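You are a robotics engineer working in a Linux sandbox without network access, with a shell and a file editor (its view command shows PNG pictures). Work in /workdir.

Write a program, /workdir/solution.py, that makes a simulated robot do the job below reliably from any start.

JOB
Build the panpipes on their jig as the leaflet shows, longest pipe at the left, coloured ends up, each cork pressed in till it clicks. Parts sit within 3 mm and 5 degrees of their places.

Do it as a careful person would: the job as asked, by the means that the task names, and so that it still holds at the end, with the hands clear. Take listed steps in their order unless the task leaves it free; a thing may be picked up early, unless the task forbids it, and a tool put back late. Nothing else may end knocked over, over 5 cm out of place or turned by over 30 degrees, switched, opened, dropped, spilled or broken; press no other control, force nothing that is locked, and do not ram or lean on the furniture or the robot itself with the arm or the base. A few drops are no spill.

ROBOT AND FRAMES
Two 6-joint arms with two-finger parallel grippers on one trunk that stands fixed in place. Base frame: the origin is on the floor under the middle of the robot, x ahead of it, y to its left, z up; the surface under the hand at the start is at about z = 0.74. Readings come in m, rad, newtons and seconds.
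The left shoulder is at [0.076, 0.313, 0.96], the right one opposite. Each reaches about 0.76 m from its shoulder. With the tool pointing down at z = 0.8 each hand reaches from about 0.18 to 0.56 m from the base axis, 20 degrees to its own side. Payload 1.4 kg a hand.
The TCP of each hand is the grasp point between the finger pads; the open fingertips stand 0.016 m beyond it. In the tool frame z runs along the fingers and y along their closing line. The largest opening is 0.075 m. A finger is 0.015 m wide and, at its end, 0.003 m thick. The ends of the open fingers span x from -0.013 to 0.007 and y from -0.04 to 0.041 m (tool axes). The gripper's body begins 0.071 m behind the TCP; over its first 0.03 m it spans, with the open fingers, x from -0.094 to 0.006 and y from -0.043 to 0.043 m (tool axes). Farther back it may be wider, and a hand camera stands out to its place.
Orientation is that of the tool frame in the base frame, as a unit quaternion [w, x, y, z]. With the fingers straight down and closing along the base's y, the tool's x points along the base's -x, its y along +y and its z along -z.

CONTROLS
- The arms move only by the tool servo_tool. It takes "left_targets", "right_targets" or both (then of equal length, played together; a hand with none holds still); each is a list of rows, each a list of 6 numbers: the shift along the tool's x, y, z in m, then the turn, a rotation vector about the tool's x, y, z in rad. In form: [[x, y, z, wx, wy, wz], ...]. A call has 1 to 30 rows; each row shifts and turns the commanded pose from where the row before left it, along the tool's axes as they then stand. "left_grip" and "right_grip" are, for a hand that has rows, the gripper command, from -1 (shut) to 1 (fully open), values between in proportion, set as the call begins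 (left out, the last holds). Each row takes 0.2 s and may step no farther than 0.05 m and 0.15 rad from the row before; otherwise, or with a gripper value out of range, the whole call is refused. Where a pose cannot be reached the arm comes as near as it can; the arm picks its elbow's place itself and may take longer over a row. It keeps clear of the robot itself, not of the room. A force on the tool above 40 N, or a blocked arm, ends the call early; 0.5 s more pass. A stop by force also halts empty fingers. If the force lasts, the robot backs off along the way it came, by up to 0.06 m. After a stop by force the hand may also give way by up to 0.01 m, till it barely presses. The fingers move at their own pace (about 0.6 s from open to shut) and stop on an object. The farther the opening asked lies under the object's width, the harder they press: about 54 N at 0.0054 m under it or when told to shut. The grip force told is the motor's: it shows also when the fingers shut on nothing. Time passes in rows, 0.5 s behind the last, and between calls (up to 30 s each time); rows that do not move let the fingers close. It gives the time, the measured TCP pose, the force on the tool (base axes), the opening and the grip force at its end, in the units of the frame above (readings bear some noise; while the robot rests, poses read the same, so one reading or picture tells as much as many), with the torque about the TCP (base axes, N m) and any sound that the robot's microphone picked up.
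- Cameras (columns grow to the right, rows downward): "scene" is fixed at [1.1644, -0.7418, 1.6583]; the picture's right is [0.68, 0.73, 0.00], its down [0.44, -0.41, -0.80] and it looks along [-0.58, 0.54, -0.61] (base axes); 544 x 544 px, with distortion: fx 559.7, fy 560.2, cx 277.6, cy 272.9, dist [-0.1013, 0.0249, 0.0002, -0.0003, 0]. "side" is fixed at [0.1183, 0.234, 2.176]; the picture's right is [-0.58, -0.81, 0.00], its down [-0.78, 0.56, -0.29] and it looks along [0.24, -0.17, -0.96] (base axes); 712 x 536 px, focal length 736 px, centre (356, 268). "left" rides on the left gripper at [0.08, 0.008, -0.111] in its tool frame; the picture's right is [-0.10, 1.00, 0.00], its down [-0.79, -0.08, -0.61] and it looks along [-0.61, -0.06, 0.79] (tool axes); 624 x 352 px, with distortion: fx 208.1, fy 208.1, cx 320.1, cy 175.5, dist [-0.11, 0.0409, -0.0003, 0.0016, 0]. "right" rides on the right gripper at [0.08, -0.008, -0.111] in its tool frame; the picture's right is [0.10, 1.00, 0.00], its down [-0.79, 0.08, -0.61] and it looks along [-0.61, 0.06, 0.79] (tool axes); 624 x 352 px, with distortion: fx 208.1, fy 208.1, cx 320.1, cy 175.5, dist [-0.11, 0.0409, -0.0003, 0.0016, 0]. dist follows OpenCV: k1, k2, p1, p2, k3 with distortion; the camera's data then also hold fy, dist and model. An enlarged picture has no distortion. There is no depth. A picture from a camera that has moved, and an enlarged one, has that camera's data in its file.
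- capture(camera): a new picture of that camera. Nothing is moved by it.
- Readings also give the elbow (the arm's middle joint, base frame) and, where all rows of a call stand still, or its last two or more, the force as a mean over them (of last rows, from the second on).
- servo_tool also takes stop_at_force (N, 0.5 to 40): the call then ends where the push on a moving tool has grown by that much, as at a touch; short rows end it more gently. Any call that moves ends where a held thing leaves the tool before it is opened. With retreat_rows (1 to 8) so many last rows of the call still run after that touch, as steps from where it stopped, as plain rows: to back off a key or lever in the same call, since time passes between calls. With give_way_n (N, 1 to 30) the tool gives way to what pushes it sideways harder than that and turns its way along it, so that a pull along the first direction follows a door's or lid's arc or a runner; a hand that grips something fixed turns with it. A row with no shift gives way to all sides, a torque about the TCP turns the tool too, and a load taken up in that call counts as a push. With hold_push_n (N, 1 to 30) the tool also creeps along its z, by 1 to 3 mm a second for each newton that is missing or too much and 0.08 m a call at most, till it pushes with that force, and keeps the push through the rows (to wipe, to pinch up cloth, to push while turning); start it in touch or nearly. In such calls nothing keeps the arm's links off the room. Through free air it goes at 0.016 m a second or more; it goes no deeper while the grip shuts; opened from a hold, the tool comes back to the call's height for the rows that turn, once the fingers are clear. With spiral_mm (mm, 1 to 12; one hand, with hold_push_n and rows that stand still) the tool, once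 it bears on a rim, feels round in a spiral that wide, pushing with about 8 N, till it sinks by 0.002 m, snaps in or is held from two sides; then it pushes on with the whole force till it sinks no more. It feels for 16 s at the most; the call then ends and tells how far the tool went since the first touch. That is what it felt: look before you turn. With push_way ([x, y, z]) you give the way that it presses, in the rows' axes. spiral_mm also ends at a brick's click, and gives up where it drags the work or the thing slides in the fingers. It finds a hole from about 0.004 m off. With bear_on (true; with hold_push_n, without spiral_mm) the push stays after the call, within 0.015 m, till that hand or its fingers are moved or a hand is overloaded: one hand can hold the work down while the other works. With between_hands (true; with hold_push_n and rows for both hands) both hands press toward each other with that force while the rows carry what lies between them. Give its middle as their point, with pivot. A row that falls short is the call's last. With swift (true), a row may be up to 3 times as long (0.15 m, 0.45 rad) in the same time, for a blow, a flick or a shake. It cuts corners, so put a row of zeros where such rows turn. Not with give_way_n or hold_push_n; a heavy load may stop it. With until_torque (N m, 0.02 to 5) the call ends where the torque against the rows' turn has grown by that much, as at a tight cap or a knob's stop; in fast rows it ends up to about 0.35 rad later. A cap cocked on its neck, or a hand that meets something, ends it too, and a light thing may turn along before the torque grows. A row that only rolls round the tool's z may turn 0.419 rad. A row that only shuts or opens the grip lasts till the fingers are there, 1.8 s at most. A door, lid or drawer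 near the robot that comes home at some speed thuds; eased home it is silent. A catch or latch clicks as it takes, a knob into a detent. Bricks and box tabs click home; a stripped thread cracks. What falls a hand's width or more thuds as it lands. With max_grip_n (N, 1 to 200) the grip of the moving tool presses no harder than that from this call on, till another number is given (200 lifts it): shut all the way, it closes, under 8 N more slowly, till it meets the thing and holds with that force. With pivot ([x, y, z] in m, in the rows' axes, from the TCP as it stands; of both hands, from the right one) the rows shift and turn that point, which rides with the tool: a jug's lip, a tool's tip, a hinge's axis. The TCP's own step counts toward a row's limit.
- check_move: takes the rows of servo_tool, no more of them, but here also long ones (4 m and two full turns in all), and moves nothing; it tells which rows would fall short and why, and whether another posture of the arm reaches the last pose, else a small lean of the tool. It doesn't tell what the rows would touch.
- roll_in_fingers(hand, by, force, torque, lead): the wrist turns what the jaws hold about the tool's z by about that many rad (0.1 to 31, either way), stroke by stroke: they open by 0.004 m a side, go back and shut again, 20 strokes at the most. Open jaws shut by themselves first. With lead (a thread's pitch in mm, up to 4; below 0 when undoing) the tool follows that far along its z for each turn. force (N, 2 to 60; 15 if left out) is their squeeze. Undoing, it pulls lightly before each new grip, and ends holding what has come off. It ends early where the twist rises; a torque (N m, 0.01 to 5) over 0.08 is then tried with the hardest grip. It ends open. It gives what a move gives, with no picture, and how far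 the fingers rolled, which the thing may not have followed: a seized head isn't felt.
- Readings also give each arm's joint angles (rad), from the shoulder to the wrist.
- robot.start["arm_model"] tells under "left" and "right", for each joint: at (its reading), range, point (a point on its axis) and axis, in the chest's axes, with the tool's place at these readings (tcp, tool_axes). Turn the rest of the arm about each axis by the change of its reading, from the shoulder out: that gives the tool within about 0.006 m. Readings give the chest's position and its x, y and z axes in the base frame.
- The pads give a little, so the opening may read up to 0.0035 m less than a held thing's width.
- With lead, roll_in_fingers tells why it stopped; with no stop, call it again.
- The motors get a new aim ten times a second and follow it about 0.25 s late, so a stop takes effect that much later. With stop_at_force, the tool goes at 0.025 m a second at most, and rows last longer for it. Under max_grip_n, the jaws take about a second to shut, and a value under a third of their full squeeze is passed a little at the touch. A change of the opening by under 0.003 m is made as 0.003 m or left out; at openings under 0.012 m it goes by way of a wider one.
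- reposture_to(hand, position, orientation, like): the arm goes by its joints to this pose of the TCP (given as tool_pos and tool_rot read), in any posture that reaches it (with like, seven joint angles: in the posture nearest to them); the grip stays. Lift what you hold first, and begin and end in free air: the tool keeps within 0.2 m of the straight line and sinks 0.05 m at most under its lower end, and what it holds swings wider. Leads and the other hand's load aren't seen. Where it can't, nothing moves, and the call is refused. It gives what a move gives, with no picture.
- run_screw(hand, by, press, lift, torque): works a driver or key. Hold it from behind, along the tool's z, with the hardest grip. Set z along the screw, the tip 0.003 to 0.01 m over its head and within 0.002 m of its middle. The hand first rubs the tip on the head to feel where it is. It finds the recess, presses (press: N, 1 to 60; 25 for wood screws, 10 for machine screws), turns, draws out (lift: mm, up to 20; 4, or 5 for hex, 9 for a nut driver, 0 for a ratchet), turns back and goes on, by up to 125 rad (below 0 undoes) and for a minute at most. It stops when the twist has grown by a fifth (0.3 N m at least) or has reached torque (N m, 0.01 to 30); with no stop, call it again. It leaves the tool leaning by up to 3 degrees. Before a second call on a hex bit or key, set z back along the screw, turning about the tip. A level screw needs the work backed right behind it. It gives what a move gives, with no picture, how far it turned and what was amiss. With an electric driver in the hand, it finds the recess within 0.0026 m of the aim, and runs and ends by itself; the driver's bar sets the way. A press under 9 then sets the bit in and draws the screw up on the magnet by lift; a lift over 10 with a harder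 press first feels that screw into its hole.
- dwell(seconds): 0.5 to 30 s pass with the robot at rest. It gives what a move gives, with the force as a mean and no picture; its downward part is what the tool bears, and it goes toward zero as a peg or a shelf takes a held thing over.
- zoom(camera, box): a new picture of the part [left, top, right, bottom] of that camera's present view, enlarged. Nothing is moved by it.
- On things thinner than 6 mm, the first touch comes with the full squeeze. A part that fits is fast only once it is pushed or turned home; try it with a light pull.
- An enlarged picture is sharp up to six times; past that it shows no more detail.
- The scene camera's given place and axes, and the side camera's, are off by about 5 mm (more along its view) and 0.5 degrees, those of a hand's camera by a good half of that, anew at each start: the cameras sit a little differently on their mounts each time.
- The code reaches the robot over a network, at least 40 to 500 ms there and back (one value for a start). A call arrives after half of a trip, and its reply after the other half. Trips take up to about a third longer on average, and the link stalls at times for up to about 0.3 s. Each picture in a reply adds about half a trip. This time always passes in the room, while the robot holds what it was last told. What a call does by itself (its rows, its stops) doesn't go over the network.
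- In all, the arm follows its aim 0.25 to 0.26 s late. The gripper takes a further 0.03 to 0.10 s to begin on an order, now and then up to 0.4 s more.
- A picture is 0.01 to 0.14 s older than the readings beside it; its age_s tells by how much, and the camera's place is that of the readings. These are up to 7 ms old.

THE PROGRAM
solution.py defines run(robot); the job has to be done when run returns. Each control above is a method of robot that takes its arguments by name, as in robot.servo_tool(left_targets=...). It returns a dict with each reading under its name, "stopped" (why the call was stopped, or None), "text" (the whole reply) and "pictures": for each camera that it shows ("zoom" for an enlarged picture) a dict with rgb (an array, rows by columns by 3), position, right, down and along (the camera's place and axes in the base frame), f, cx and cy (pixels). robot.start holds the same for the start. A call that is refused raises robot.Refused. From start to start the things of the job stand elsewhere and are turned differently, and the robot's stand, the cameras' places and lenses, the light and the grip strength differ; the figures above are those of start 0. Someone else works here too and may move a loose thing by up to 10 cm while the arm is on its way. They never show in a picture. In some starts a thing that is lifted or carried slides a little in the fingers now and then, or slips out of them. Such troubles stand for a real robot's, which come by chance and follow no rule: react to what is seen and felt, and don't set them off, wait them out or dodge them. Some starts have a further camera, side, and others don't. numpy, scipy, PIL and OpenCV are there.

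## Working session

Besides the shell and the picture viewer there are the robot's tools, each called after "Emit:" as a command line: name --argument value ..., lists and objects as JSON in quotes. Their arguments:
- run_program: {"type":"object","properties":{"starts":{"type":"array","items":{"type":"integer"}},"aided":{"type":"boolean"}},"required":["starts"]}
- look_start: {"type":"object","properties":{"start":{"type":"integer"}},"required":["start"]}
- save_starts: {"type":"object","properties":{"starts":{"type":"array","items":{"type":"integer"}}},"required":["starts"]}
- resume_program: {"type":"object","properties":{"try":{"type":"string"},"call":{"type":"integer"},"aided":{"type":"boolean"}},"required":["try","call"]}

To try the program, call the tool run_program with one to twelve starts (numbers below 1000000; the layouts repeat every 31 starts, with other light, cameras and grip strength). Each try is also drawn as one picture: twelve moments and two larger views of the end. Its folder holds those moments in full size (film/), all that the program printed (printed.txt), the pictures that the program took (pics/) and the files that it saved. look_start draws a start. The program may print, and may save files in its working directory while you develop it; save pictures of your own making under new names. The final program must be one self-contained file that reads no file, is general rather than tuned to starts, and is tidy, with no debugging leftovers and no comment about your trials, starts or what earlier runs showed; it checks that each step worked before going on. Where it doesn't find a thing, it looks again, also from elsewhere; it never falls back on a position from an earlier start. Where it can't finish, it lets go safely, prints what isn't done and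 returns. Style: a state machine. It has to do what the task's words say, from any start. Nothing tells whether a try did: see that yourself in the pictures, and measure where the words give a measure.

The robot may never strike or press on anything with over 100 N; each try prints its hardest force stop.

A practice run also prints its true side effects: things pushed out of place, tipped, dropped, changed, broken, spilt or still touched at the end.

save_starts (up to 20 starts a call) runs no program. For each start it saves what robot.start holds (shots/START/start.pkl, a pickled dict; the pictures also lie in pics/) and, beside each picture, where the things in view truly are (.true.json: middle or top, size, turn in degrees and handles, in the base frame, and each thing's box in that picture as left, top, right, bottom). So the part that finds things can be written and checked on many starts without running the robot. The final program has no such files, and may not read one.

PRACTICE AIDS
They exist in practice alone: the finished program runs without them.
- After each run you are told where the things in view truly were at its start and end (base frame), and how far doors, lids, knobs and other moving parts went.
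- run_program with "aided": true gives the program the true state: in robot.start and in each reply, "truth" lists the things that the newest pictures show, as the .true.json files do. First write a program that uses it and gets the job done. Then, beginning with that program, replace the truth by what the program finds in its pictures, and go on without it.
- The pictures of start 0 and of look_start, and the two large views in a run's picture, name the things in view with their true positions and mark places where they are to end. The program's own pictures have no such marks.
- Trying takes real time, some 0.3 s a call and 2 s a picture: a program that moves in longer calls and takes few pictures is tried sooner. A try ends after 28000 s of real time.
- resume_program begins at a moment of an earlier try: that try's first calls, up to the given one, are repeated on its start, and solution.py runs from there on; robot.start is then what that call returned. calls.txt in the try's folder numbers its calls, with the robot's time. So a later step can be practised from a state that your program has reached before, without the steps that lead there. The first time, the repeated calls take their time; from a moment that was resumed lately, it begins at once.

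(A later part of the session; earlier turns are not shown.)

```bash
cd /workdir && cat src/00_head.py src/10_math.py src/20_shape.py src/25_arm.py
```

```text
"""Builds the panpipes on their jig: plain band, long pipes, short pipes, strap band, and the corks pressed home.

Everything is found and measured by fitting edge models to the pictures of the hands' cameras. One Kalman filter
holds the places of the things together with the errors of the arms' readings. One hand carries a part while the
other's camera watches it go in. The class Job, at the end of the file, is the state machine.
"""

import collections
import contextlib
import copy
import functools
import itertools

import cv2
import numpy as np
from scipy import linalg, ndimage
from scipy.spatial import ConvexHull
from scipy.spatial.transform import Rotation

MM = 0.001
DEG = np.pi / 180
EX, EY, EZ = np.eye(3)
RANDOM = np.random.default_rng(0)


# ---------------------------------------------------------------- rigid motions

def unit(v):
    v = np.asarray(v, float)
    return v / np.maximum(np.linalg.norm(v, axis=-1, keepdims=True), 1e-12)


def norm(v):
    return float(np.linalg.norm(v))


def rot(vector):
    return cv2.Rodrigues(np.asarray(vector, float))[0]


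def rot_vector(R):
    return Rotation.from_matrix(R).as_rotvec()


def rot_between(a, b):
    """The shortest rotation that takes direction a to direction b."""
    axis = np.cross(a, b)
    return rot(unit(axis) * np.arctan2(norm(axis), np.dot(a, b)))


def pose(R=np.eye(3), p=(0, 0, 0)):
    T = np.eye(4)
    T[:3, :3], T[:3, 3] = R, p
    return T


def spins(axis, angles):
    """Poses (..., 4, 4) that turn about one axis by each of the angles."""
    K, angles = np.zeros((4, 4)), np.asarray(angles, float)[..., None, None]
    K[:3, :3] = np.cross(np.eye(3), axis)
    return np.eye(4) + np.sin(angles) * K + (1 - np.cos(angles)) * (K @ K)


def flat_pose(x, y, z, yaw):
    return pose(rot(EZ * yaw), (x, y, z))


def shift(v):
    return pose(p=v)


def raised(T, height):
    return shift(EZ * height) @ T


def upward(*heights):
    return np.array([shift(EZ * height) for height in heights])


def inv(T):
    return pose(T[:3, :3].T, -T[:3, :3].T @ T[:3, 3])


def apply(T, points):
    """Points moved by a pose; with a stack of poses, one set of points for each."""
    if T.ndim > 2:
        return points @ np.swapaxes(T[..., :3, :3], -1, -2) + T[..., None, :3, 3]
    return np.asarray(points, float) @ T[:3, :3].T + T[:3, 3]


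def to_pose(step):
    """Pose of a six-vector: shift, then rotation vector."""
    return pose(rot(step[3:]), step[:3])


def to_step(T):
    return np.r_[T[:3, 3], rot_vector(T[:3, :3])]


def blend(A, B, share):
    """The pose that lies this share of the straight way from A to B."""
    return pose(A[:3, :3] @ rot(share * rot_vector(A[:3, :3].T @ B[:3, :3])), A[:3, 3] + share * (B[:3, 3] - A[:3, 3]))


def adjoint(T):
    """Maps a small step from the frame T into the frame in which T is given."""
    R, p = T[:3, :3], T[:3, 3]
    return np.block([[R, np.cross(p, R.T).T], [np.zeros((3, 3)), R]])


def spread(shifts, turns):
    """Covariance of a step, from standard deviations in mm and degrees."""
    return np.diag(np.r_[np.ones(3) * shifts * MM, np.ones(3) * turns * DEG] ** 2)


def carry_spread(cov, T):
    A = adjoint(T)
    return A @ cov @ A.T


def level_spread(cov, T):
    """The covariance of the pose T, from one that is given in the base's axes."""
    return carry_spread(cov, pose(T[:3, :3].T))


def yaw_of(v):
    return float(np.arctan2(v[1], v[0]))


def angle_between(a, b):
    return float(np.arctan2(norm(np.cross(a, b)), np.dot(a, b)))


# ---------------------------------------------------------------- shapes

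PAINTED = 2


class Shape:
    """A rigid thing: convex solids, balls that fill it, and samples of the edges that show in pictures.

    Sizes are given in mm. An edge sample is a row of: centre, tangent, the normals of the two faces
    that meet there, rounding radius, kind (+-1 for a cylinder's outline, or PAINTED), weight.
    tint weighs the logarithms of red, green and blue so that the thing stands out from the table by 1.
    """

    def __init__(self, step=2.5, tint=None):
        self.step, self.tint = step, tint
        self.edges = np.zeros((0, 15))
        self.planes, self.first_plane = np.zeros((0, 4)), []
        self.solids = np.zeros((0, 7))
        self.balls = np.zeros((0, 4))
        self.low, self.high = np.full(3, np.inf), np.full(3, -np.inf)

    def _add_edges(self, centres, tangents, n1, n2, radius=0.0, kind=0, weight=1.0):
        if weight > 0:
            n = len(centres)
            vectors = [np.broadcast_to(v, (n, 3)) for v in (centres * MM, tangents, n1, n2)]
            rows = np.hstack(vectors + [np.tile([radius * MM, kind, weight], (n, 1))])
            self.edges = np.vstack([self.edges, rows])

    def line(self, a, b, n1, n2, **how):
        a, b = np.asarray(a, float), np.asarray(b, float)
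        n = max(1, int(norm(b - a) / self.step + 0.37))
        self._add_edges(a + np.outer((np.arange(n) + 0.5) / n, b - a), unit(b - a), n1, n2, **how)

    def print_on(self, corners, normal, weight=1.0):
        """A convex patch of another colour on a face."""
        corners = np.asarray(corners, float)
        for a, b in zip(corners, np.roll(corners, -1, 0)):
            inward = unit(np.cross(normal, b - a))
            inward *= np.sign(inward @ (corners.mean(0) - a))
            self.line(a, b, normal, inward, kind=PAINTED, weight=weight)

    def hull(self, corners):
        corners = np.asarray(corners, float) * MM
        planes = ConvexHull(corners).equations
        planes = planes[np.unique(planes.round(5), axis=0, return_index=True)[1]]
        self.first_plane.append(len(self.planes))
        self.planes = np.vstack([self.planes, planes])
        self.low, self.high = np.minimum(self.low, corners.min(0)), np.maximum(self.high, corners.max(0))
        return self

    def box_edges(self, low, high, rounding, weight=(1, 1, 1), foot=0.4, hollow=False):
        """The edges of an upright box, or of the hollow of a sleeve; weight is by the edges' direction.

        The bottom edges, which lie in shade, count by the factor foot.
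        """
        middle, half = (low + high) / 2, (high - low) / 2
        flip = np.array([-1, -1, 1]) if hollow else np.ones(3)
        inner = half - rounding * flip
        for k, s, t in itertools.product(range(2 if hollow else 3), (-1, 1), (-1, 1)):
            along, n1, n2 = np.eye(3)[k], s * np.eye(3)[k - 1], t * np.eye(3)[k - 2]
            centre = middle + (n1 + n2) * inner
            self.line(centre - along * (half - rounding), centre + along * (half - rounding), n1 * flip, n2 * flip,
                      radius=rounding, weight=weight[k] * (foot if min(n1[2], n2[2]) < 0 else 1))

    def box(self, low, high, rounding=0.0, weight=1.0, foot=0.4):
        low, high = np.minimum(low, high).astype(float), np.maximum(low, high).astype(float)
        middle, half = (low + high) / 2, (high - low) / 2
        self.box_edges(low, high, rounding, [weight] * 3, foot)
        self.solids = np.vstack([self.solids, np.r_[middle, half, 0] * MM])
        return self.hull(middle + np.array(list(itertools.product((-1, 1), repeat=3))) * (half - 0.3 * rounding))

    def circle(self, x, y, z, r, n1=(0, 1), n2=(0, 1), weight=1.0):
        """A level circle; the faces' normals are given as (outward, upward)."""
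        n = max(8, int(2 * np.pi * r / self.step + 0.37))
        turn = (np.arange(n) + 0.5) * 2 * np.pi / n
        out = np.c_[np.cos(turn), np.sin(turn), np.zeros(n)]
        self._add_edges(np.array([x, y, z]) + r * out, np.cross(EZ, out),
                        out * n1[0] + EZ * n1[1], out * n2[0] + EZ * n2[1], weight=weight)

    def round(self, x, y, r, low, high, chamfer=(0.0, 0.0), weight=1.0, ends=(1.0, 1.0)):
        """An upright cylinder with chamfers at its bottom and top; ends weighs the edges there."""
        for side in (-1, 1):
            self.line((x, y, low + chamfer[0]), (x, y, high - chamfer[1]), EZ, EZ, radius=r, kind=side, weight=weight)
        rings = []
        for z, c, up, w in zip((low, high), chamfer, (-1, 1), ends):
            slope = unit([1, up]) if c else (0, up)
            self.circle(x, y, z - up * c, r, (1, 0), slope, weight * w)
            if c:
                self.circle(x, y, z, r - c, slope, (0, up), weight * w)
            rings.append((z - up * c / 2, r - 0.1))
        self.solids = np.vstack([self.solids, np.array([x, y, (low + high) / 2, 0, 0, (high - low) / 2, r]) * MM])
        turn = np.arange(16) * np.pi / 8
        return self.hull([(x + q * np.cos(a), y + q * np.sin(a), z) for z, q in rings for a in turn])

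    def fill(self, low, high, radius, gap):
        """Balls that stand for a box (or a line) in clearance checks."""
        axes = [np.linspace(a, b, int(np.ceil(abs(b - a) / gap)) + 1) for a, b in zip(low, high)]
        centres = np.array(list(itertools.product(*axes)))
        self.balls = np.vstack([self.balls, np.c_[centres, np.full(len(centres), radius)] * MM])
        return self

    def corners(self):
        return np.array(list(itertools.product(*zip(self.low, self.high))))

    def outline(self, eye):
        """Edge points, tangents, outward directions (zero at creases), weights and which of them can show."""
        e = self.edges
        centre, tangent, n1, n2 = e[:, 0:3], e[:, 3:6], e[:, 6:9], e[:, 9:12]
        radius, kind, weight = e[:, 12:13], e[:, 13:14], e[:, 14]
        view = unit(eye - centre)
        facing = (n1 * view).sum(1)
        front1, front2 = facing > 0, (n2 * view).sum(1) > 0
        across, bisector = unit(np.cross(tangent, view)), unit(n1 + n2)
        tube, painted = np.abs(kind[:, 0]) == 1, kind[:, 0] == PAINTED
        rim = ~painted & (tube | (front1 != front2))
        outward = across * np.where(tube[:, None], kind, np.sign((across * bisector).sum(1, keepdims=True)))
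        points = centre + radius * np.where(rim[:, None], outward, bisector)
        crease = (kind[:, 0] == 0) & front1 & front2 & (radius[:, 0] < 1.3 * MM)
        weight = weight * np.where(painted, np.clip(3 * facing - 0.5, 0, 1), np.where(rim, 1, 0.35))
        outward = np.where(painted[:, None], n2, outward * rim[:, None])
        return points, tangent, outward, weight, rim | crease | (painted & (weight > 0))

    def hides(self, points, eye, margin):
        """Which points the solids, grown by margin, hide from the eye."""
        normals, offsets = self.planes[:, :3], self.planes[:, 3] - margin
        at_point, at_eye = points @ normals.T + offsets, eye @ normals.T + offsets
        cut = at_point / np.where(at_point == at_eye, 1e-12, at_point - at_eye)
        enter = np.maximum.reduceat(np.where(at_point > 0, np.where(at_eye > 0, 2, cut), 0), self.first_plane, 1)
        leave = np.minimum.reduceat(np.where((at_point <= 0) & (at_eye > 0), cut, 1), self.first_plane, 1)
        return (enter < leave).any(1)

    def distance(self, points):
        """Each point's distance from the boxes and cylinders; negative inside."""
        beyond = np.abs(points[:, None] - self.solids[:, :3]) - self.solids[:, 3:6]
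        x, y, z = beyond[..., 0], beyond[..., 1], beyond[..., 2]
        level = np.hypot(np.maximum(x, 0), np.maximum(y, 0)) + np.minimum(np.maximum(x, y), 0) - self.solids[:, 6]
        return (np.hypot(np.maximum(level, 0), np.maximum(z, 0)) + np.minimum(np.maximum(level, z), 0)).min(1)


def hidden(points, eye, bodies, margin=0.0):
    """Which points one of the bodies (shape, pose) hides from the eye."""
    result = np.zeros(len(points), bool)
    rays = points - eye
    for shape, T in bodies:
        middle = apply(T, (shape.low + shape.high) / 2) - eye
        nearest = rays * np.clip(rays @ middle / (rays * rays).sum(1), 0, 1)[:, None]
        near = ~result & (np.linalg.norm(nearest - middle, axis=1) < norm(shape.high - shape.low) / 2 + 3 * MM)
        if near.any():
            back = inv(T)
            result[near] = shape.hides(apply(back, points[near]), apply(back, eye), margin)
    return result


def ball_gaps(shape, poses, bodies):
    """For each of a shape's poses and each of its balls: the distance from the bodies, below zero inside one."""
    centres = apply(poses, shape.balls[:, :3]).reshape(-1, 3)
    gaps = np.full(len(centres), 1.0)
    for body, T in bodies:
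        local = apply(inv(T), centres)
        near = np.flatnonzero(((local > body.low - 0.05) & (local < body.high + 0.05)).all(1))
        if len(near):
            gaps[near] = np.minimum(gaps[near], body.distance(local[near]))
    return gaps.reshape(len(poses), -1) - shape.balls[:, 3]


def gaps_to(shape, poses, bodies):
    return ball_gaps(shape, poses, bodies).min(1, initial=1.0)


# ---------------------------------------------------------------- the arms' geometry

HANDS = ("left", "right")
SIDE = {"left": 1, "right": -1}
UPPER_ARM, FOREARM, WRIST_LINK, SHOULDER_STEP = 0.264, np.array([0.245, 0, 0.06]), 0.074, 0.02
WRIST_TO_TCP = np.array([0.044, 0, 0.1663])
TOOL_AHEAD = np.array([[0, 0, 1.0], [0, 1, 0], [-1, 0, 0]])
TOOL_DOWN = np.diag([-1.0, 1, -1])
JOINT_LOW = np.array([-1.7, -0.9, 0.30, -1.535, -1.535, -2.059])
JOINT_HIGH = np.array([1.7, 2.059, 2.85, 1.535, 1.535, 2.059])
JOINT_AXES = np.array([EZ, EY, EY, EY, EZ, EX])


def arm_base(hand):
    return np.array([0.06, 0.3 * SIDE[hand], 0.96])


def link_poses(hand, q):
    """The frames of the six joints and of the tool, for joint angles (..., 6) in this file's own signs."""
    offsets = (arm_base(hand), EX * SHOULDER_STEP, EZ * UPPER_ARM, FOREARM, EX * WRIST_LINK, np.zeros(3))
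    angles = np.moveaxis(q - np.array([0, 0, np.pi / 2, 0, 0, 0]), -1, 0)
    T, frames = np.eye(4), []
    for offset, axis, angle in zip(offsets, JOINT_AXES, angles):
        T = T @ shift(offset) @ spins(axis, angle)
        frames.append(T)
    return frames + [T @ pose(TOOL_AHEAD, TOOL_AHEAD @ WRIST_TO_TCP)]


def joint_angles(hand, T, bias=0.0):
    """Joint angles for tool poses (..., 4, 4), and how far (rad) inside their ranges they lie, with and without the bias."""
    R = T[..., :3, :3]
    wrist = T[..., :3, 3] - R @ WRIST_TO_TCP - arm_base(hand)
    swing = np.arctan2(wrist[..., 1], wrist[..., 0])
    M = R @ TOOL_AHEAD.T
    c, s = np.cos(swing)[..., None], np.sin(swing)[..., None]
    out, across = c * M[..., 0, :] + s * M[..., 1, :], c * M[..., 1, :] - s * M[..., 0, :]
    pitch = np.arctan2(-M[..., 2, 0], out[..., 0])
    r = np.hypot(wrist[..., 0], wrist[..., 1]) - SHOULDER_STEP - WRIST_LINK * np.cos(pitch)
    z = wrist[..., 2] + WRIST_LINK * np.sin(pitch)
    forearm = norm(FOREARM)
    cosine = (r * r + z * z - UPPER_ARM ** 2 - forearm ** 2) / (2 * UPPER_ARM * forearm)
    bend = np.arccos(np.clip(cosine, -1, 1))
    shoulder = np.arctan2(r, z) - np.arctan2(forearm * np.sin(bend), UPPER_ARM + forearm * np.cos(bend))
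    elbow = bend + np.arctan2(FOREARM[2], FOREARM[0])
    q = np.stack([swing, shoulder, elbow, pitch - shoulder - elbow + np.pi / 2,
                  np.arcsin(np.clip(across[..., 0], -1, 1)), np.arctan2(-across[..., 2], across[..., 1])], -1)
    room = np.minimum(q - np.maximum(bias, 0) - JOINT_LOW, JOINT_HIGH + np.minimum(bias, 0) - q) * [1, 1, 0.6, 1, 1, 1]
    return q, room.min(-1) - 5 * np.maximum(cosine - 1, 0)


def point_slopes(frames, point):
    """How a point (..., 3) that rides on the tool moves with each joint: (..., 6, 3)."""
    return np.stack([np.cross(F[..., :3, :3] @ axis, point - F[..., :3, 3]) for F, axis in zip(frames, JOINT_AXES)], -2)


def tool_rotation(heading, tilt=0.0, lean=0.0):
    """Fingers down, the camera looking along heading; tilt swings the fingers that way, lean sideways."""
    return rot(EZ * heading) @ rot(EX * lean) @ rot(-EY * tilt) @ TOOL_DOWN


TIP, FINGER_FRONT, FINGER_BACK = 16.0, 6.5, -5.8
# Cuts through a finger: z, how far back it reaches in x, and its inner and outer face in y.
FINGER_CUTS = ((TIP, FINGER_BACK, 0.0, 2.9), (-10.9, -31.3, 0.9, 7.6), (-34.0, -56.0, 2.9, 17.2), (-59.0, -92.0, 4.0, 28.0))


@functools.lru_cache(maxsize=64)
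def hand_shape(gap):
    """The gripper with its fingers gap mm apart, in the tool frame."""
    s = Shape(1.5)
    slope = unit([-1, 0, 1])
    for e in (-1, 1):
        cuts = [np.array([(x, e * (gap / 2 + y), z) for x in (FINGER_FRONT, back) for y in (inner, outer)])
                for z, back, inner, outer in FINGER_CUTS]
        for near, far in zip(cuts, cuts[1:]):
            s.hull(np.vstack([near, far]))
        for near, far in zip(cuts[:2], cuts[1:3]):
            s.line(near[1], far[1], EX, unit([0, e, 0.3]))
            s.line(near[0], far[0], EX, -e * EY, weight=0.3)
            s.line(near[2], far[2], -e * EY, slope, weight=0.6)
        s.line(cuts[0][0], cuts[0][1], EX, EZ, weight=4)
        s.line(cuts[0][0], cuts[0][2], -e * EY, EZ)
        heights, backs, inners, outers = np.array(FINGER_CUTS[::-1]).T
        for z in (14.4, 11, 7, 2, -4, -11, -20, -31, -46):
            back, inner, outer = (np.interp(z, heights, v) for v in (backs, inners, outers))
            r, y = (outer - inner) / 2, e * (gap / 2 + (inner + outer) / 2)
            s.fill((back + 1.2 * r, y, z), (FINGER_FRONT - r, y, z), r, 2.3 * r)
        s.fill((-82, e * (gap / 2 + 18), -60), (-4, e * (gap / 2 + 18), -60), 12, 20)
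    s.box((-94, -46, -100), (6, 46, -62), weight=0).fill((-79, -31, -80), (-9, 31, -80), 18, 31)
    s.round(-44, 0, 32, -200, -100, weight=0).fill((-44, 0, -120), (-44, 0, -180), 35, 30)
    return s


def make_links(grown=0):
    """Rough bodies of the upper arm, the forearm and the wrist, by the number of their joint."""
    def box(low, high):
        return Shape().box(np.subtract(low, grown), np.add(high, grown), weight=0)

    return {1: box((-35, -42, -30), (35, 42, 295)).fill((0, 0, 60), (0, 0, 264), 48, 52),
            2: box((-30, -40, 15), (275, 40, 92)).fill((20, 0, 52), (245, 0, 52), 46, 45),
            3: box((-32, -40, -32), (108, 40, 92)).fill((0, 0, 5), (74, 0, 55), 44, 74)}


LINKS, LINK_BULKS = make_links(), make_links(14)
CAMERA_STALK = Shape().box((-15, -14, -128), (96, 14, -100), weight=0)
CAMERA_STALK.fill((0, 0, -116), (60, 0, -116), 10, 15).fill((82, -6, -114), (82, 6, -114), 18, 12)
HAND_BULK = Shape().box((-94, -66, -200), (8, 66, -45), weight=0).box((-50, -48, -45), (8, 48, TIP), weight=0)
TRUNK = Shape().box((-150, -420, 700), (175, 420, 870), weight=0).round(0, 0, 45, 870, 2000, weight=0)
# The arms keep within a fence round the work area: what stands in the room beyond it is not looked at.
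FENCE = [Shape().box(low, high, weight=0) for low, high in
         (((-500, -900, 0), (900, -575, 2000)), ((-500, 680, 0), (900, 900, 2000)), ((790, -900, 0), (1200, 900, 2000)))]
FIXED_BODIES = [(shape, np.eye(4)) for shape in [TRUNK] + FENCE]
```

```bash
cd /workdir && cat src/30_things.py src/75_world.py
```

```text
# ---------------------------------------------------------------- the things of the job (mm)

TABLE, NEAR_EDGE = 0.74, 0.18
YELLOW, RED, BLUE = (-8.0, 16.0, -8.0), (3.0, -4.8, 1.8), (-2.8, 0.0, 2.8)
PITCH = 21.0
JIG_TOP, SEAT_TOP, LIP_TOP, PEG_TOP, POST_TOP = 20.0, 30.0, 33.4, 50.0, 62.0
BAND_LENGTH, BAND_WIDTH, BAND_HEIGHT, BAND_WALL, TAB_HEIGHT = 174.0, 27.0, 16.0, 3.0, 7.0
PIPE_LENGTHS = (172, 154, 138, 117, 105, 90, 81, 73)
PIPE_RADIUS, BORE = 9.0, 6.45
CORK_HEAD, CORK_STEM = 13.0, 9.0
STAND_TOP, STAND_PEG, BLOCK_TOP = 12.0, 34.0, 18.0
LEAFLET_LEAN = 25 * DEG
STAND_PEGS = ((52, 0), (52, -52), (52, 52), (0, 52), (0, -52), (-52, 0), (-52, -52), (-52, 52))
BLOCK_HOLES = [(x, y) for x in (-47, 0, 47) for y in (-47, 0, 47) if x or y]


def peg_offset(k):
    """Where peg k (0 is the leftmost) stands along the jig, in mm."""
    return (3.5 - k) * PITCH


def make_jig():
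    s = Shape()
    s.box((-34.7, -124, 0), (34.7, 124, JIG_TOP), 2.5, foot=0.15)
    for k in range(8):
        s.round(0, peg_offset(k), 6, JIG_TOP, PEG_TOP, (0, 2), ends=(0.4, 1))
    for e in (-1, 1):
        s.box((-20, e * 83.4, JIG_TOP), (20, e * 108, SEAT_TOP), 1)
        s.box((-20, e * 87.5, SEAT_TOP), (20, e * 92.5, LIP_TOP), 0.7, weight=0.3)
        for f in (-1, 1):
            s.box((f * 14, e * 83.5, SEAT_TOP), (f * 20, e * 87.5, LIP_TOP), 0.7, weight=0.3)
        s.round(0, e * 100, 4.95, SEAT_TOP, POST_TOP, (0, 1), ends=(0.2, 1))
        s.box((-10, e * 124, 0), (10, e * 145, 2), weight=0).round(0, e * 135, 4.5, 2, 5, weight=0)
        s.print_on([(-35.1, e * y, z) for y, z in ((49.8, 4.1), (100.2, 4.1), (100.2, 15.7), (49.8, 15.7))], -EX, 1.4)
    return s


def make_band(tint, tabs):
    """A band, about its middle, with its length along y."""
    s = Shape(2.5, tint)
    w, l, h, t = BAND_WIDTH / 2, BAND_LENGTH / 2, BAND_HEIGHT / 2, BAND_WALL
    outer, inner = np.array([w, l, h]), np.array([w - t, l - t, h])
    s.box_edges(-outer, outer, 0.8, (3, 1, 3), 0.7)
    s.box_edges(-inner, inner, 0.8, (3, 0.8, 3), 0.7, hollow=True)
    for e in (-1, 1):
        s.box((e * (w - t), -l, -h), (e * w, l, h), 0.8, weight=0).box((-w, e * (l - t), -h), (w, e * l, h), 0.8, weight=0)
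        s.fill((e * (w - 4), 4 - l, -4), (e * (w - 4), l - 4, 4), 4, 14)
        if tabs:
            s.box((-7, e * (l - 2), -h), (7, e * 107, TAB_HEIGHT - h), 0.8, weight=1.5, foot=0.7)
            s.fill((-3.5, e * 94, 3.5 - h), (3.5, e * 103.5, 3.5 - h), 3.5, 10)
        x = e * (w + 0.25)
        for z in (-5.5, 5.5):
            s.print_on([(x, -83.5, z - 0.8), (x, 83.5, z - 0.8), (x, 83.5, z + 0.8), (x, -83.5, z + 0.8)], e * EX, 0.3)
        for y in np.arange(-7, 8) * 11.14:
            s.print_on([(x, y - 4.9, 0), (x, y, 4.2), (x, y + 4.9, 0), (x, y, -4.2)], e * EX, 0.5)
    return s


def make_pipe(length):
    """A pipe, about its bottom end, with its coloured ring near the top."""
    s = Shape(2.0, YELLOW)
    s.round(0, 0, PIPE_RADIUS, 0, length, weight=0.6, ends=(2.5, 3))
    s.circle(0, 0, length, BORE, weight=4)
    s.circle(0, 0, 0, BORE, (0, -1), (0, -1), weight=4)
    for below in (4.8, 12.8):
        s.circle(0, 0, length - below, PIPE_RADIUS, (1, 0), (1, 0), weight=4)
    return s.fill((0, 0, 6), (0, 0, length - 6), PIPE_RADIUS, 9)


def make_cork():
    """A cork, about the underside of its head, with the stem downward."""
    s = Shape(1.2, YELLOW)
    s.round(0, 0, PIPE_RADIUS, 0, CORK_HEAD, (0.8, 0.8)).round(0, 0, 6, -CORK_STEM, 0, (0.8, 0), ends=(1, 0.3))
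    return s.fill((0, 0, 6.5), (0, 0, 6.5), 9, 1).fill((0, 0, -4), (0, 0, -4), 6, 1)


def make_stand(pipes=()):
    """The stand with these pipes on it, as one shape."""
    s = Shape(3.0, YELLOW if pipes else None).box((-67, -67, 0), (67, 67, STAND_TOP), 2, weight=0.5, foot=0.3)
    for k, (x, y) in enumerate(STAND_PEGS):
        if k not in pipes:
            s.round(x, y, 4.5, STAND_TOP, STAND_TOP + STAND_PEG, weight=0)
            continue
        top = STAND_TOP + PIPE_LENGTHS[k]
        s.round(x, y, PIPE_RADIUS, STAND_TOP, top, ends=(0.3, 1.5)).fill((x, y, 40), (x, y, top - 25), 9, 60)
        s.circle(x, y, top, BORE, weight=3)
        for below in (4.8, 12.8):
            s.circle(x, y, top - below, PIPE_RADIUS, (1, 0), (1, 0), weight=3)
    return s


def make_leaflet():
    """The sheet on its easel, about the middle of its lower edge. Its size varies: it is seen by its foot, and given room."""
    s = Shape(5.0, BLUE).box((1, -255, 0), (4, 255, 340), weight=0)
    s.line((0, -210, 0), (0, 210, 0), -EX, -EZ)
    for e in (-1, 1):
        s.line((0, e * 210, 0), (0, e * 210, 70), -EX, e * EY, weight=0.7)
    return s.fill((0, -170, 25), (0, 170, 25), 5, 50)


def make_block():
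    s = Shape().box((-65, -65, 0), (65, 65, BLOCK_TOP), 0.3, foot=0.3)
    for x, y in BLOCK_HOLES:
        s.circle(x, y, BLOCK_TOP, 6.6, weight=4)
    return s


JIG, STAND, BLOCK, LEAFLET, CORK = make_jig(), make_stand(), make_block(), make_leaflet(), make_cork()
PLAIN_BAND, STRAP_BAND = make_band(RED, False), make_band(BLUE, True)
PIPES = [make_pipe(length) for length in PIPE_LENGTHS]


# ---------------------------------------------------------------- the table and what is seen on it

ON_TABLE = spread((40, 40, 0.15), (0.08, 0.08, 8))
TURNED = spread((4, 4, 1), (0.3, 0.3, 8))
SEATED = spread((0.35, 0.35, 0.15), (0.25, 0.25, 0.1))
FALLEN_IN = spread((2, 2, 4), (3, 3, 1.5))
BAD_FIT, POOR_FIT, GOOD_FIT, SURE_FIT = 0.35, 0.45, 0.55, 0.7


def around(point, margin=0.13):
    """The region (x0, x1, y0, y1) round a point."""
    return point[0] - margin, point[0] + margin, point[1] - margin, point[1] + margin


def regions_round(point):
    """The regions on the table that lie diagonally next to a point."""
    return [around(point[:2] + step) for step in itertools.product((-0.12, 0.12), repeat=2) if point[0] + step[0] > NEAR_EDGE]


def corners_of(region, height=0.0):
    return np.array(list(itertools.product(region[:2], region[2:], (TABLE, TABLE + height))))


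def is_borne(shape, T, bodies):
    """Whether the table or the bodies bear a shape under its middle, or on both sides of it."""
    centres = apply(T, shape.balls[:, :3])
    gaps = np.minimum(ball_gaps(shape, raised(T, -0.002)[None], bodies)[0], centres[:, 2] - shape.balls[:, 3] - TABLE)
    feet = (centres - centres.mean(0))[gaps < 0.002, :2]
    return (feet @ feet.T).min(initial=1.0) < 0.01 ** 2


class World:
    """The arms and the things, with the means to find and to measure them."""

    def __init__(self, robot):
        self.belief, self.heard = Belief(), collections.Counter()
        self.left, self.right = self.arms = [Arm(robot, hand, self.belief, self.heard) for hand in HANDS]
        self.jig = Thing("jig", JIG, range(-24, 25, 4))
        self.stand = Thing("pipe stand", STAND, range(-88, 89, 4))
        self.block = Thing("cork block", BLOCK, range(-44, 45, 4))
        self.leaflet = Thing("leaflet", LEAFLET, range(-28, 29, 4), [spins(EY, LEAFLET_LEAN)], 0.008)
        self.plain, self.strap = new_band("plain band", PLAIN_BAND), new_band("strap band", STRAP_BAND)
        self.pipes, self.corks = [new_pipe(k) for k in range(8)], [new_cork() for _ in range(8)]
        self.parts = [self.plain] + self.pipes + [self.strap] + self.corks
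        self.things = [self.jig, self.stand, self.block, self.leaflet] + self.parts

        pegs = [(0, peg_offset(k), JIG_TOP) for k in range(8)]
        self.stand_pegs = [socket(self.stand, (x, y, STAND_TOP), STAND_PEG) for x, y in STAND_PEGS]
        self.jig_pegs = [socket(self.jig, peg, PEG_TOP - JIG_TOP) for peg in pegs]
        self.holes = [socket(self.block, (x, y, BLOCK_TOP), CORK_STEM, CORK_STEM) for x, y in BLOCK_HOLES]
        self.mouths = [socket(pipe, (0, 0, length), CORK_STEM, CORK_STEM, True) for pipe, length in zip(self.pipes, PIPE_LENGTHS)]
        self.homes = {pipe: [socket(self.jig, peg, PEG_TOP - JIG_TOP, final=True)] for pipe, peg in zip(self.pipes, pegs)}
        self.homes[self.plain] = [band_pocket(self.jig)]
        self.homes[self.strap] = [strap_posts(self.jig), strap_posts(self.jig, (13, 6), 0.6), strap_posts(self.jig, (25, 14, 8), 1.2)]
        for pipe, peg in zip(self.pipes, self.stand_pegs):
            self.seat(pipe, peg)

    def other(self, arm):
        return self.right if arm is self.left else self.left

    def bodies(self, *without):
        return [(t.shape, t.pose) for t in self.things if t.known and t not in without]

    def space(self, arm, gaps=(), without=(), alone=False, more=()):
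        """The arm's free space as things are, or alone: with the other arm out of the way and no load."""
        bodies = self.bodies(arm.load, *without) + FIXED_BODIES + list(more) + ([] if alone else self.other(arm).bodies())
        carried = (arm.load.shape, arm.load.local) if arm.load and not alone else None
        return Space(arm.hand, arm.chain.q - arm.chain.read_q, bodies, gaps or [arm.gap], carried, arm.shunned)

    def put(self, thing, parent, local, cov):
        thing.parent, thing.local, thing.berth = parent, local, None
        self.belief.restart(thing, cov)

    def put_on_table(self, thing, T, cov=ON_TABLE):
        self.put(thing, None, T, level_spread(cov, T))

    def seat(self, part, berth):
        self.put(part, berth.base, berth.seat, SEATED)
        part.berth = berth

    def forget(self, thing):
        if thing.known:
            thing.last_seen = thing.middle
        thing.parent = thing.local = thing.berth = None

    def is_free(self, berth):
        """Whether a peg or a hole is known and has no round part in it."""
        return berth.base.known and not any(p.parent is berth.base and p.known and norm(p.local[:3, 3] - berth.seat[:3, 3]) < 0.008
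                                            for p in self.pipes + self.corks)

    def looks_of(self, thing):
        """The shape by which a thing is seen, and the bodies that may hide it."""
        if thing is not self.stand:
            return thing.shape, self.bodies(thing)
        riders = [k for k, pipe in enumerate(self.pipes) if pipe.berth is self.stand_pegs[k]]
        return make_stand(tuple(riders)), self.bodies(thing, *[self.pipes[k] for k in riders])

    def doubt(self, view, frame, shape):
        """How a frame's pose in a view depends on the errors, and its covariance with the picture's own."""
        slopes, cov = self.belief.relation(frame, view.update().frame)
        middle = (shape.low + shape.high) / 2
        blur = 0.06 + 0.15 * norm(apply(frame.pose, middle) - view.pose[:3, 3]) / view.f / MM
        turn = blur * MM / norm(shape.high - middle) / DEG
        return slopes, cov + carry_spread(spread(blur, turn), shift(middle))

    def picture(self, arm, points, margin=0.01):
        return arm.picture(points, margin, lambda: [(hand_shape(arm.gap), arm.pose)] + self.other(arm).bodies(fine=True))

    def measure(self, view, thing, least=GOOD_FIT):
        """Fit a known thing in a view, and believe the fit if it is good."""
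        return self.fit_frame(view, thing, *self.looks_of(thing), least)

    def fit_frame(self, view, frame, shape, others, least):
        slopes, cov = self.doubt(view, frame, shape)
        fit = search(shape, frame.pose, [view], cov, others)
        fit.accepted = fit.reaches(least)
        if fit:
            self.belief.absorb(slopes, cov, to_step(inv(frame.pose) @ fit.pose), fit.cov)
        return fit

    def in_sight(self, view, thing):
        """How much of a thing's outline should show in a view."""
        shape, others = self.looks_of(thing)
        return Outline(view.update(), shape, thing.pose, others).weights.sum()

    def measure_all(self, view, things):
        """Measure things that stand still. If the plainest of them isn't where it should be, doubt the arm's reading."""
        known = (thing for thing in things if thing.known)
        for k, thing in enumerate(sorted(known, key=lambda t: -self.in_sight(view, t) * (2 if t is self.jig else 1))):
            fit = self.measure(view, thing)
            if k == 0 and fit.share < SURE_FIT and fit.seen > 4 * ENOUGH_SEEN:
                play = view.frame.parent.parent
                if self.catch_up([view], thing, play, [(8 * Arm.PLAY, SURE_FIT, 0.1), (30 * Arm.PLAY, SURE_FIT, 0.15)]):
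                    self.measure(view, thing)

    def catch_up(self, views, thing, mover, trials):
        """If a thing fits clearly better after a move of the frame mover, believe that move, and tell so.

        A trial is: the move's covariance, the share at which it isn't needed, and the gain in share that it must bring.
        """
        shape, others = self.looks_of(thing)
        slopes, cov = [self.doubt(view, thing, shape) for view in views][0]
        best, used = search(shape, thing.pose, views, cov, others), None
        for slack, enough, gain in trials:
            if best.share < enough:
                wider = cov + carry_spread(slack, inv(thing.pose) @ mover.pose)
                moved = search(shape, thing.pose, views, wider, others)
                step = to_step(inv(thing.pose) @ moved.pose)
                likely = mover is not thing or step @ np.linalg.solve(wider, step) < 4 ** 2
                if likely and moved.reaches(max(GOOD_FIT, best.share + gain)):
                    best, used = moved, (slack, wider)
        if used:
            self.belief.loosen(mover, used[0])
            self.belief.absorb(slopes, used[1], to_step(inv(thing.pose) @ best.pose), 4 * best.cov)
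        return bool(used)

    def follow(self, views, thing, slacks, worst=BAD_FIT):
        """Measure a thing that may have moved by one of the slacks. Tells whether the views agree on where it is."""
        self.catch_up(views, thing, thing, zip(slacks, (0.9, 0.65), (0.05, 0.15)))
        fits = [self.measure(view, thing, POOR_FIT) for view in views]
        return any(fits) and not any(fit.seen > ENOUGH_SEEN and fit.share < worst for fit in fits)

    def turn_round(self, view, part):
        """If a part on the table fits the view clearly better end for end, believe that, and tell so."""
        poses = shift(part.middle) @ HALF_TURNS @ shift(-part.middle) @ part.pose
        same, turned = (search(part.shape, T, [view.update()], level_spread(TURNED, T), self.bodies(part)) for T in poses)
        better = turned.reaches(max(SURE_FIT, same.share + 0.1))
        if better:
            self.put_on_table(part, turned.pose, TURNED / 4)
        return better

    def landmarks(self, berth):
        """The things that show where a berth is."""
        if berth.base in (self.stand, self.block):
            return [berth.base]
        near = [part for part in self.pipes + self.corks if part.placed and norm((part.middle - berth.pose[:3, 3])[:2]) < 0.03]
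        return [self.jig] + ([pipe for pipe in self.pipes if pipe.placed] if berth in self.homes[self.strap] else near)

    def measure_fingers(self, view, arm):
        bare = copy.copy(view)
        bare.blinds = list
        return self.fit_frame(bare, arm.tool, hand_shape(arm.gap), self.bodies(), SURE_FIT)

    def find(self, view, thing, region):
        """Look for a thing that rests on the table somewhere in the region."""
        shape, others = self.looks_of(thing)
        middle, trials = (shape.low + shape.high) / 2, []
        poses = [T for stances in thing.stances() for T in sweep(shape, stances, [view.update()], region, thing.step, 4, others)]
        for T in (T for T in poses if thing not in self.parts or is_borne(shape, T, others)):
            self.put_on_table(thing, T)
            cov = self.doubt(view, thing, shape)[1]
            across = linalg.null_space((middle - apply(inv(T), view.pose[:3, 3]))[None]).T @ adjoint(shift(-middle))[:3]
            near = cov - cov @ across.T @ np.linalg.inv(across @ cov @ across.T + thing.step ** 2 * np.eye(2)) @ across @ cov
            rough = search(shape, T, [view], near, others)
            trials.append((refine(shape, rough.pose, [view], cov, others, anchor=T, widths=(1.2, 0.9)), T))
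        thing.local = None
        trials = [(fit, T) for fit, T in trials if gaps_to(shape, fit.pose[None], others)[0] > -OVERLAP
                  and view.shows(apply(fit.pose, shape.edges[:, :3]), others).mean() > 0.3]
        fit, T = max(trials, key=lambda trial: trial[0].merit, default=(Fit(None, None), None))
        if fit.merit < GOOD_FIT:
            return False
        self.put_on_table(thing, T)
        slopes, cov = self.doubt(view, thing, shape)
        self.belief.absorb(slopes, cov, to_step(inv(T) @ fit.pose), fit.cov)
        return True

    def locate(self, view, things, region):
        """Look for those of some like things that aren't known: at their free berths, and on the table."""
        missing = [thing for thing in things if not thing.known]
        berths = (self.holes if things[0] in self.corks else self.stand_pegs + self.jig_pegs if things[0] in self.pipes
                  else self.homes.get(things[0], [])[:1])
        for berth in berths:
            if missing and self.is_free(berth):
                self.put(missing[0], berth.base, berth.seat, FALLEN_IN) if berth.final else self.seat(missing[0], berth)
                if self.measure(view, missing[0], least=SURE_FIT):
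                    missing.pop(0)
                else:
                    missing[0].parent = missing[0].local = missing[0].berth = None
        return all(self.find(view, thing, region) for thing in missing)

    def vantage(self, arm, points, subjects=(), distance=0.2, working=None):
        """A free pose from which the arm's camera sees the points.

        If the other arm is working its way to a pose, the view is to be free of it then too, and across its own view.
        """
        count, target, other = 2500, points.mean(0), self.other(arm)
        space = self.space(arm, more=other.bodies(T=working))
        in_the_way = self.bodies(*subjects) + other.bodies(True) + other.bodies(True, working)
        options = []
        for wanted in (7, 8, 9, 10, 11, 12):
            heading = yaw_of(target - arm_base(arm.hand)) + RANDOM.uniform(-110, 110, count) * DEG
            dip, off, roll = (RANDOM.uniform(low, high, count) * DEG for low, high in ((10, 80), (8, 20), (-50, 50)))
            away = distance * RANDOM.uniform(0.9, 2.0, count)
            sight = spins(EZ, heading) @ spins(EY, dip)
            poses = sight @ spins(EX, roll) @ spins(EY, off - np.pi / 2) @ pose(TOOL_DOWN)
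            eyes = target - away[:, None] * sight[:, :3, 0]
            poses[:, :3, 3] = eyes - poses[:, :3, :3] @ arm.camera.local[:3, 3]
            costs = space.cost(poses, upward(0), wanted=FAR, least=0.018) + 3 * away / distance
            if working is not None:
                costs += 8 * (sight[:, :3, 0] @ unit(target - other.camera.pose[:3, 3])) ** 2
            for T in arm.shunned:
                costs += 2 * np.maximum(sight[:, :3, 0] @ unit(target - (T @ arm.camera.local)[:3, 3]), 0) ** 8
            options += [(costs[k] + 8 * hidden(points, eyes[k], in_the_way, 2 * MM).mean(), poses[k])
                        for k in np.argsort(costs)[:120] if np.isfinite(costs[k])]
            if any(cost < wanted for cost, _ in options):
                break
        if not options:
            raise Mishap(f"the {arm.hand} arm finds no place to look from")
        return min(options, key=lambda option: option[0])[1]
```

```bash
cd /workdir && cat src/80_job.py | head -240
```

```text
# ---------------------------------------------------------------- the job

GRIP_FORCE, PRESS_FORCES = 30, np.arange(4.0, 35.0, 3.0)
JIG_ZONE, BACK_ZONE = (0.33, 0.64, -0.18, 0.32), (0.6, 0.95, -0.25, 0.38)
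LEFT_ZONE, RIGHT_ZONE = (0.21, 0.76, 0.0, 0.54), (0.21, 0.76, -0.42, 0.1)
SEARCH_SPOTS = [(x, y) for x, ys in ((0.29, (0.25, -0.2, 0.03)), (0.68, (0.33, -0.15, 0.1)), (0.48, (-0.12, 0.1, -0.34, 0.34)),
                                     (0.29, (0.46, -0.42)), (0.64, (0.52, -0.38))) for y in ys]
NUDGED, ASKEW = spread((1.5, 1.5, 0.3), (0.3, 0.3, 3)), spread((3, 3, 3), (10, 10, 10))
UNSEATED = spread((0.7, 0.7, 3), (1, 1, 0.5))
RETRY_OFFSETS = np.array([(0, 0, 0), (0, 0, 0), (1, 0, 0), (-1, 0, 0), (0, 1, 0), (0, -1, 0)]) * MM
PLACE_TOLERANCE, TURN_TOLERANCE = 2.5 * MM, 3.5 * DEG
MOST_SETBACKS, MOST_PRESSES = 12, 4


def in_hand(part, shifts, turns):
    """A covariance that is given in the tool's axes, for a part that is held."""
    return carry_spread(spread(shifts, turns), inv(part.local))


def slips(part):
    """By how much a held part may have slid between the pads: a little, or much."""
    most = 3.7 if part.shape is CORK else 7.5
    return [in_hand(part, (1.8, 0.25, 1.8), (0.6, 2.4, 0.6)), in_hand(part, (most, 1, most), (2.5, 10, 2.5))]


def nudges(thing, slacks=(NUDGED, ASKEW)):
    """By how much a loose thing may have moved since it was seen."""
    return [level_spread(slack, thing.pose) for slack in slacks]


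def misplacement(part, berth):
    """How far a part is from its place in a berth, at the worse of its two ends along y, and by what angle it leans."""
    poses = inv(berth.pose) @ part.pose @ part.grips[0].turns
    ends = (part.shape.low + part.shape.high) / 2 + np.outer((-1, 1), EY * part.shape.high[1])
    return np.linalg.norm(apply(poses, ends) - ends, axis=-1).max(1).min(), angle_between(poses[0, :3, 2], EZ)


def sits_right(part):
    """Whether a part is in its berth, but for the height by which a cork stands proud till it has clicked."""
    distance, angle = misplacement(part, part.berth)
    return distance < PLACE_TOLERANCE + 0.003 * (part.shape is CORK and not part.clicked) and angle < TURN_TOLERANCE


class Job:
    """The state machine. Each state is a method that returns the name of the next state, or None at the end."""

    def __init__(self, robot):
        self.world = w = World(robot)
        self.refused = robot.Refused
        self.steps = [([part], w.homes[part]) for part in [w.plain] + w.pipes[3::-1] + w.pipes[4:] + [w.strap]]
        self.steps += [(w.corks, [mouth]) for mouth in w.mouths]
        self.state, self.trouble, self.setbacks, self.least_left = "survey", None, 0, np.inf
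        self.move, self.seat, self.sought, self.counted, self.unseen = NO_MOVE, None, None, False, []

    def advance(self):
        """Run one state. Setbacks are counted since the last progress."""
        try:
            self.state = getattr(self, self.state)()
        except (Mishap, self.refused) as trouble:
            self.setbacks, self.trouble = self.setbacks + 1, str(trouble)
            self.state = "recover" if self.setbacks < MOST_SETBACKS + 4 else "finish"

    def think_again(self, trouble):
        """Count a setback that needs no recovery."""
        self.setbacks, self.trouble = self.setbacks + 1, trouble
        return "choose"

    def open_steps(self):
        return [(parts, berths) for parts, berths in self.steps if not any(part.berth in berths for part in parts)]

    def undone(self):
        w = self.world
        return ([f"{parts[0].name} is not on {berths[0].base.name}" for parts, berths in self.open_steps()]
                + [f"the cork in {cork.parent.name} has not clicked" for cork in w.corks if cork.placed and not cork.clicked])

    # ------------------------------------------------------------ looking

    def park(self, arm):
        side = SIDE[arm.hand]
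        T = pose(tool_rotation(side * 20 * DEG, 15 * DEG), (0.25, 0.42 * side, 1.03))
        if norm(arm.pose[:3, 3] - T[:3, 3]) > 0.03:
            arm.travel(T, self.world.space(arm))

    def draw_back(self, arm, least=0.0):
        """Raise a hand into the clear."""
        height = max(0.01 * (len(self.world.space(arm).way_up(arm.chain.q)) - 1), least)
        if height:
            arm.rise(height)

    def look_at(self, points, subjects=(), distance=0.22, arm=None):
        """Take a picture of the points from a new place, with the nearer arm."""
        w = self.world
        arm = arm or min((a for a in w.arms if not a.load), key=lambda a: norm(arm_base(a.hand) - points.mean(0)))
        if not w.other(arm).load:
            self.park(w.other(arm))
        arm.travel(w.vantage(arm, points, subjects, distance), w.space(arm))
        view = w.picture(arm, points, 0.03)
        w.measure_all(view, (w.jig, w.stand, w.block))
        return view

    def survey(self):
        """Look over the table from above with both hands' cameras."""
        w = self.world
        for arm in w.arms:
            side = SIDE[arm.hand]
            arm.travel(pose(tool_rotation(-12 * side * DEG, 25 * DEG), (0.27, 0.04 + 0.2 * side, 1.08)), w.space(arm))
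        for arm in w.arms:
            w.measure_fingers(w.picture(arm, arm.fingertips(), 0.03), arm)
        for arm, zone, things in ((w.left, JIG_ZONE, [w.jig]), (w.right, JIG_ZONE, [w.jig]),
                                  (w.left, LEFT_ZONE, [w.stand, w.plain, w.strap]), (w.right, RIGHT_ZONE, [w.block, w.plain, w.strap]),
                                  (w.left, BACK_ZONE, [w.leaflet]), (w.right, BACK_ZONE, [w.leaflet])):
            view = w.picture(arm, corners_of(zone, 0.25 * (zone is BACK_ZONE)))
            for thing in things:
                w.measure(view, thing) if thing.known else w.find(view, thing, zone)
        return "choose"

    def count_corks(self):
        """Look for the corks in and round the block, from several sides, till all are found."""
        w, self.counted = self.world, True
        for cork in w.corks:
            if cork.parent is w.block:
                w.forget(cork)
        regions = [around(w.block.middle, margin) for margin in (0.14, 0.2, 0.14)] + regions_round(w.block.middle)
        for turn, region in enumerate(regions):
            view = self.look_at(corners_of(region), w.corks, 0.26) if turn else w.picture(w.right, corners_of(region))
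            w.measure_all(view, [w.block] + w.corks)
            if w.locate(view, w.corks, region):
                break
        return "choose"

    def search(self):
        """Look for a thing where it was last seen and round there, then all over the table."""
        w, thing = self.world, self.sought
        self.counted &= thing is not w.block
        likely = thing.last_seen if thing.last_seen is not None else w.block.middle if thing in w.corks else None
        near = [] if likely is None else [around(likely)] * 2 + regions_round(likely)
        for region in near + [around(spot) for spot in SEARCH_SPOTS] * 2:
            if w.locate(self.look_at(corners_of(region), distance=0.28), [thing], region):
                return "choose"
        self.trouble = f"the {thing.name} is not to be found"
        return "finish"

    def choose(self):
        """Decide what comes next."""
        w, self.move = self.world, NO_MOVE
        left = len(self.open_steps()) + len(self.undone())
        if left < self.least_left:
            self.least_left, self.setbacks, w.left.shunned, w.right.shunned = left, 0, [], []
        if self.setbacks >= MOST_SETBACKS:
            return "finish"
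        self.sought = next((t for t in (w.jig, w.stand, w.block, w.plain, w.strap) if not t.known), None)
        if self.sought:
            return "search"
        if not self.counted:
            return "count_corks"
        if not self.open_steps():
            return "inspect" if all(cork.clicked for cork in w.corks) else "press"
        parts, berths = self.open_steps()[0]
        loose = [part for part in parts if part.known and not part.placed]
        self.move = plan_move(w, loose, berths) if loose else NO_MOVE
        if self.move.arm:
            return "approach"
        self.sought = next((part for part in parts if not part.known), None)
        if self.sought:
            return "search"
        self.move = NO_MOVE._replace(part=loose[RANDOM.integers(len(loose))])
        raise Mishap(f"no hand can take the {parts[0].name}")

    # ------------------------------------------------------------ taking a part

    def before_grip(self, distance):
        """The tool's pose on its way to the grip: from above, and for a band's wall through the band's opening."""
        _, _, part, hold, grips, _ = self.move
        return shift(distance * unit(EZ + part.pose[:3, 2] * (grips.width == BAND_WALL))) @ part.pose @ hold

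    def approach(self):
        """Bring the open fingers over the part, and make sure that it is still there, unless other things hide it."""
        w = self.world
        _, arm, part, hold, grips, _ = self.move
        opening = grips.width + PICK_PLAY
        self.park(w.other(arm))
        arm.travel(self.before_grip(0.04), w.space(arm, (opening, arm.gap)), opening=opening, max_grip_n=200)
        for height in (0.02, 0.007):
            view = w.picture(arm, np.vstack([part.corners(), arm.fingertips()]), 0.02)
            w.measure_fingers(view, arm)
            doubtful = part
            if part.parent not in (w.stand, w.block):
                w.measure_all(view, (w.jig, w.stand, w.block))
            elif not w.follow([view], part.parent, nudges(part.parent, [NUDGED])):
                doubtful = part.parent
            if not part.parent and w.turn_round(view, part):
                return self.think_again(f"the {part.name} lies the other way round")
            found = w.follow([view], part, [UNSEATED] if part.berth else nudges(part))
            if not found and (doubtful is not part or w.in_sight(view, part) > (2.5 if part.berth else 1.3) * ENOUGH_SEEN):
                w.forget(doubtful)
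                raise Mishap(f"the {doubtful.name} is not where it was")
            if not np.isfinite(w.space(arm, [opening - 2], [part], alone=True).cost(part.pose @ hold, PICK_WAY, least=0)):
                return self.think_again(f"the fingers have no room at the {part.name}")
            arm.glide(self.before_grip(height), 1.0, 0.006)
        return "grasp"

    def grasp(self):
        """Shut the fingers on the part and lift it."""
        w = self.world
        _, arm, part, hold, grips, _ = self.move
        arm.glide(part.pose @ hold, 1.0, 0.004)
        arm.set_fingers(0, max_grip_n=GRIP_FORCE)
        if not grips.fits(arm.gap):
            raise Mishap(f"the fingers did not close on the {part.name}")
        rise = (part.berth.way if part.berth else PICK_WAY)[-1, 2, 3]
        w.put(part, arm.tool, inv(arm.pose) @ part.pose, np.eye(6))
        w.belief.restart(part, in_hand(part, (0.8, 0.6, 0.8), (0.7, 1.5, 1.0)))
        arm.load, start, w.heard["thud"] = part, arm.pose, 0
        for share in (0.35, 1.0):
            arm.line(raised(start, share * rise), 0.006)
            arm.trim(0.6)
        self.check_hold()
        return "carry"

    def check_hold(self, look=True):
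        """Make sure that the part is still between the fingers, and see how it sits there."""
        w = self.world
        _, arm, part, _, grips, _ = self.move
        if not grips.fits(arm.gap):
            raise Mishap(f"the {part.name} has slipped out of the fingers")
        if look and not grips.rough:
            view = w.picture(arm, np.vstack([part.corners(), arm.fingertips()]))
            w.measure_fingers(view, arm)
            if not w.follow([view], part, slips(part)):
                w.belief.loosen(part, slips(part)[0] / 4)

    # ------------------------------------------------------------ putting it in

    def seat_pose(self):
        return self.move.berth.pose @ self.seat

    def tool_goal(self, passage, height, offset=np.zeros(3)):
        """The tool's pose that holds the part at a height above its seat, in its stance for a gate."""
```

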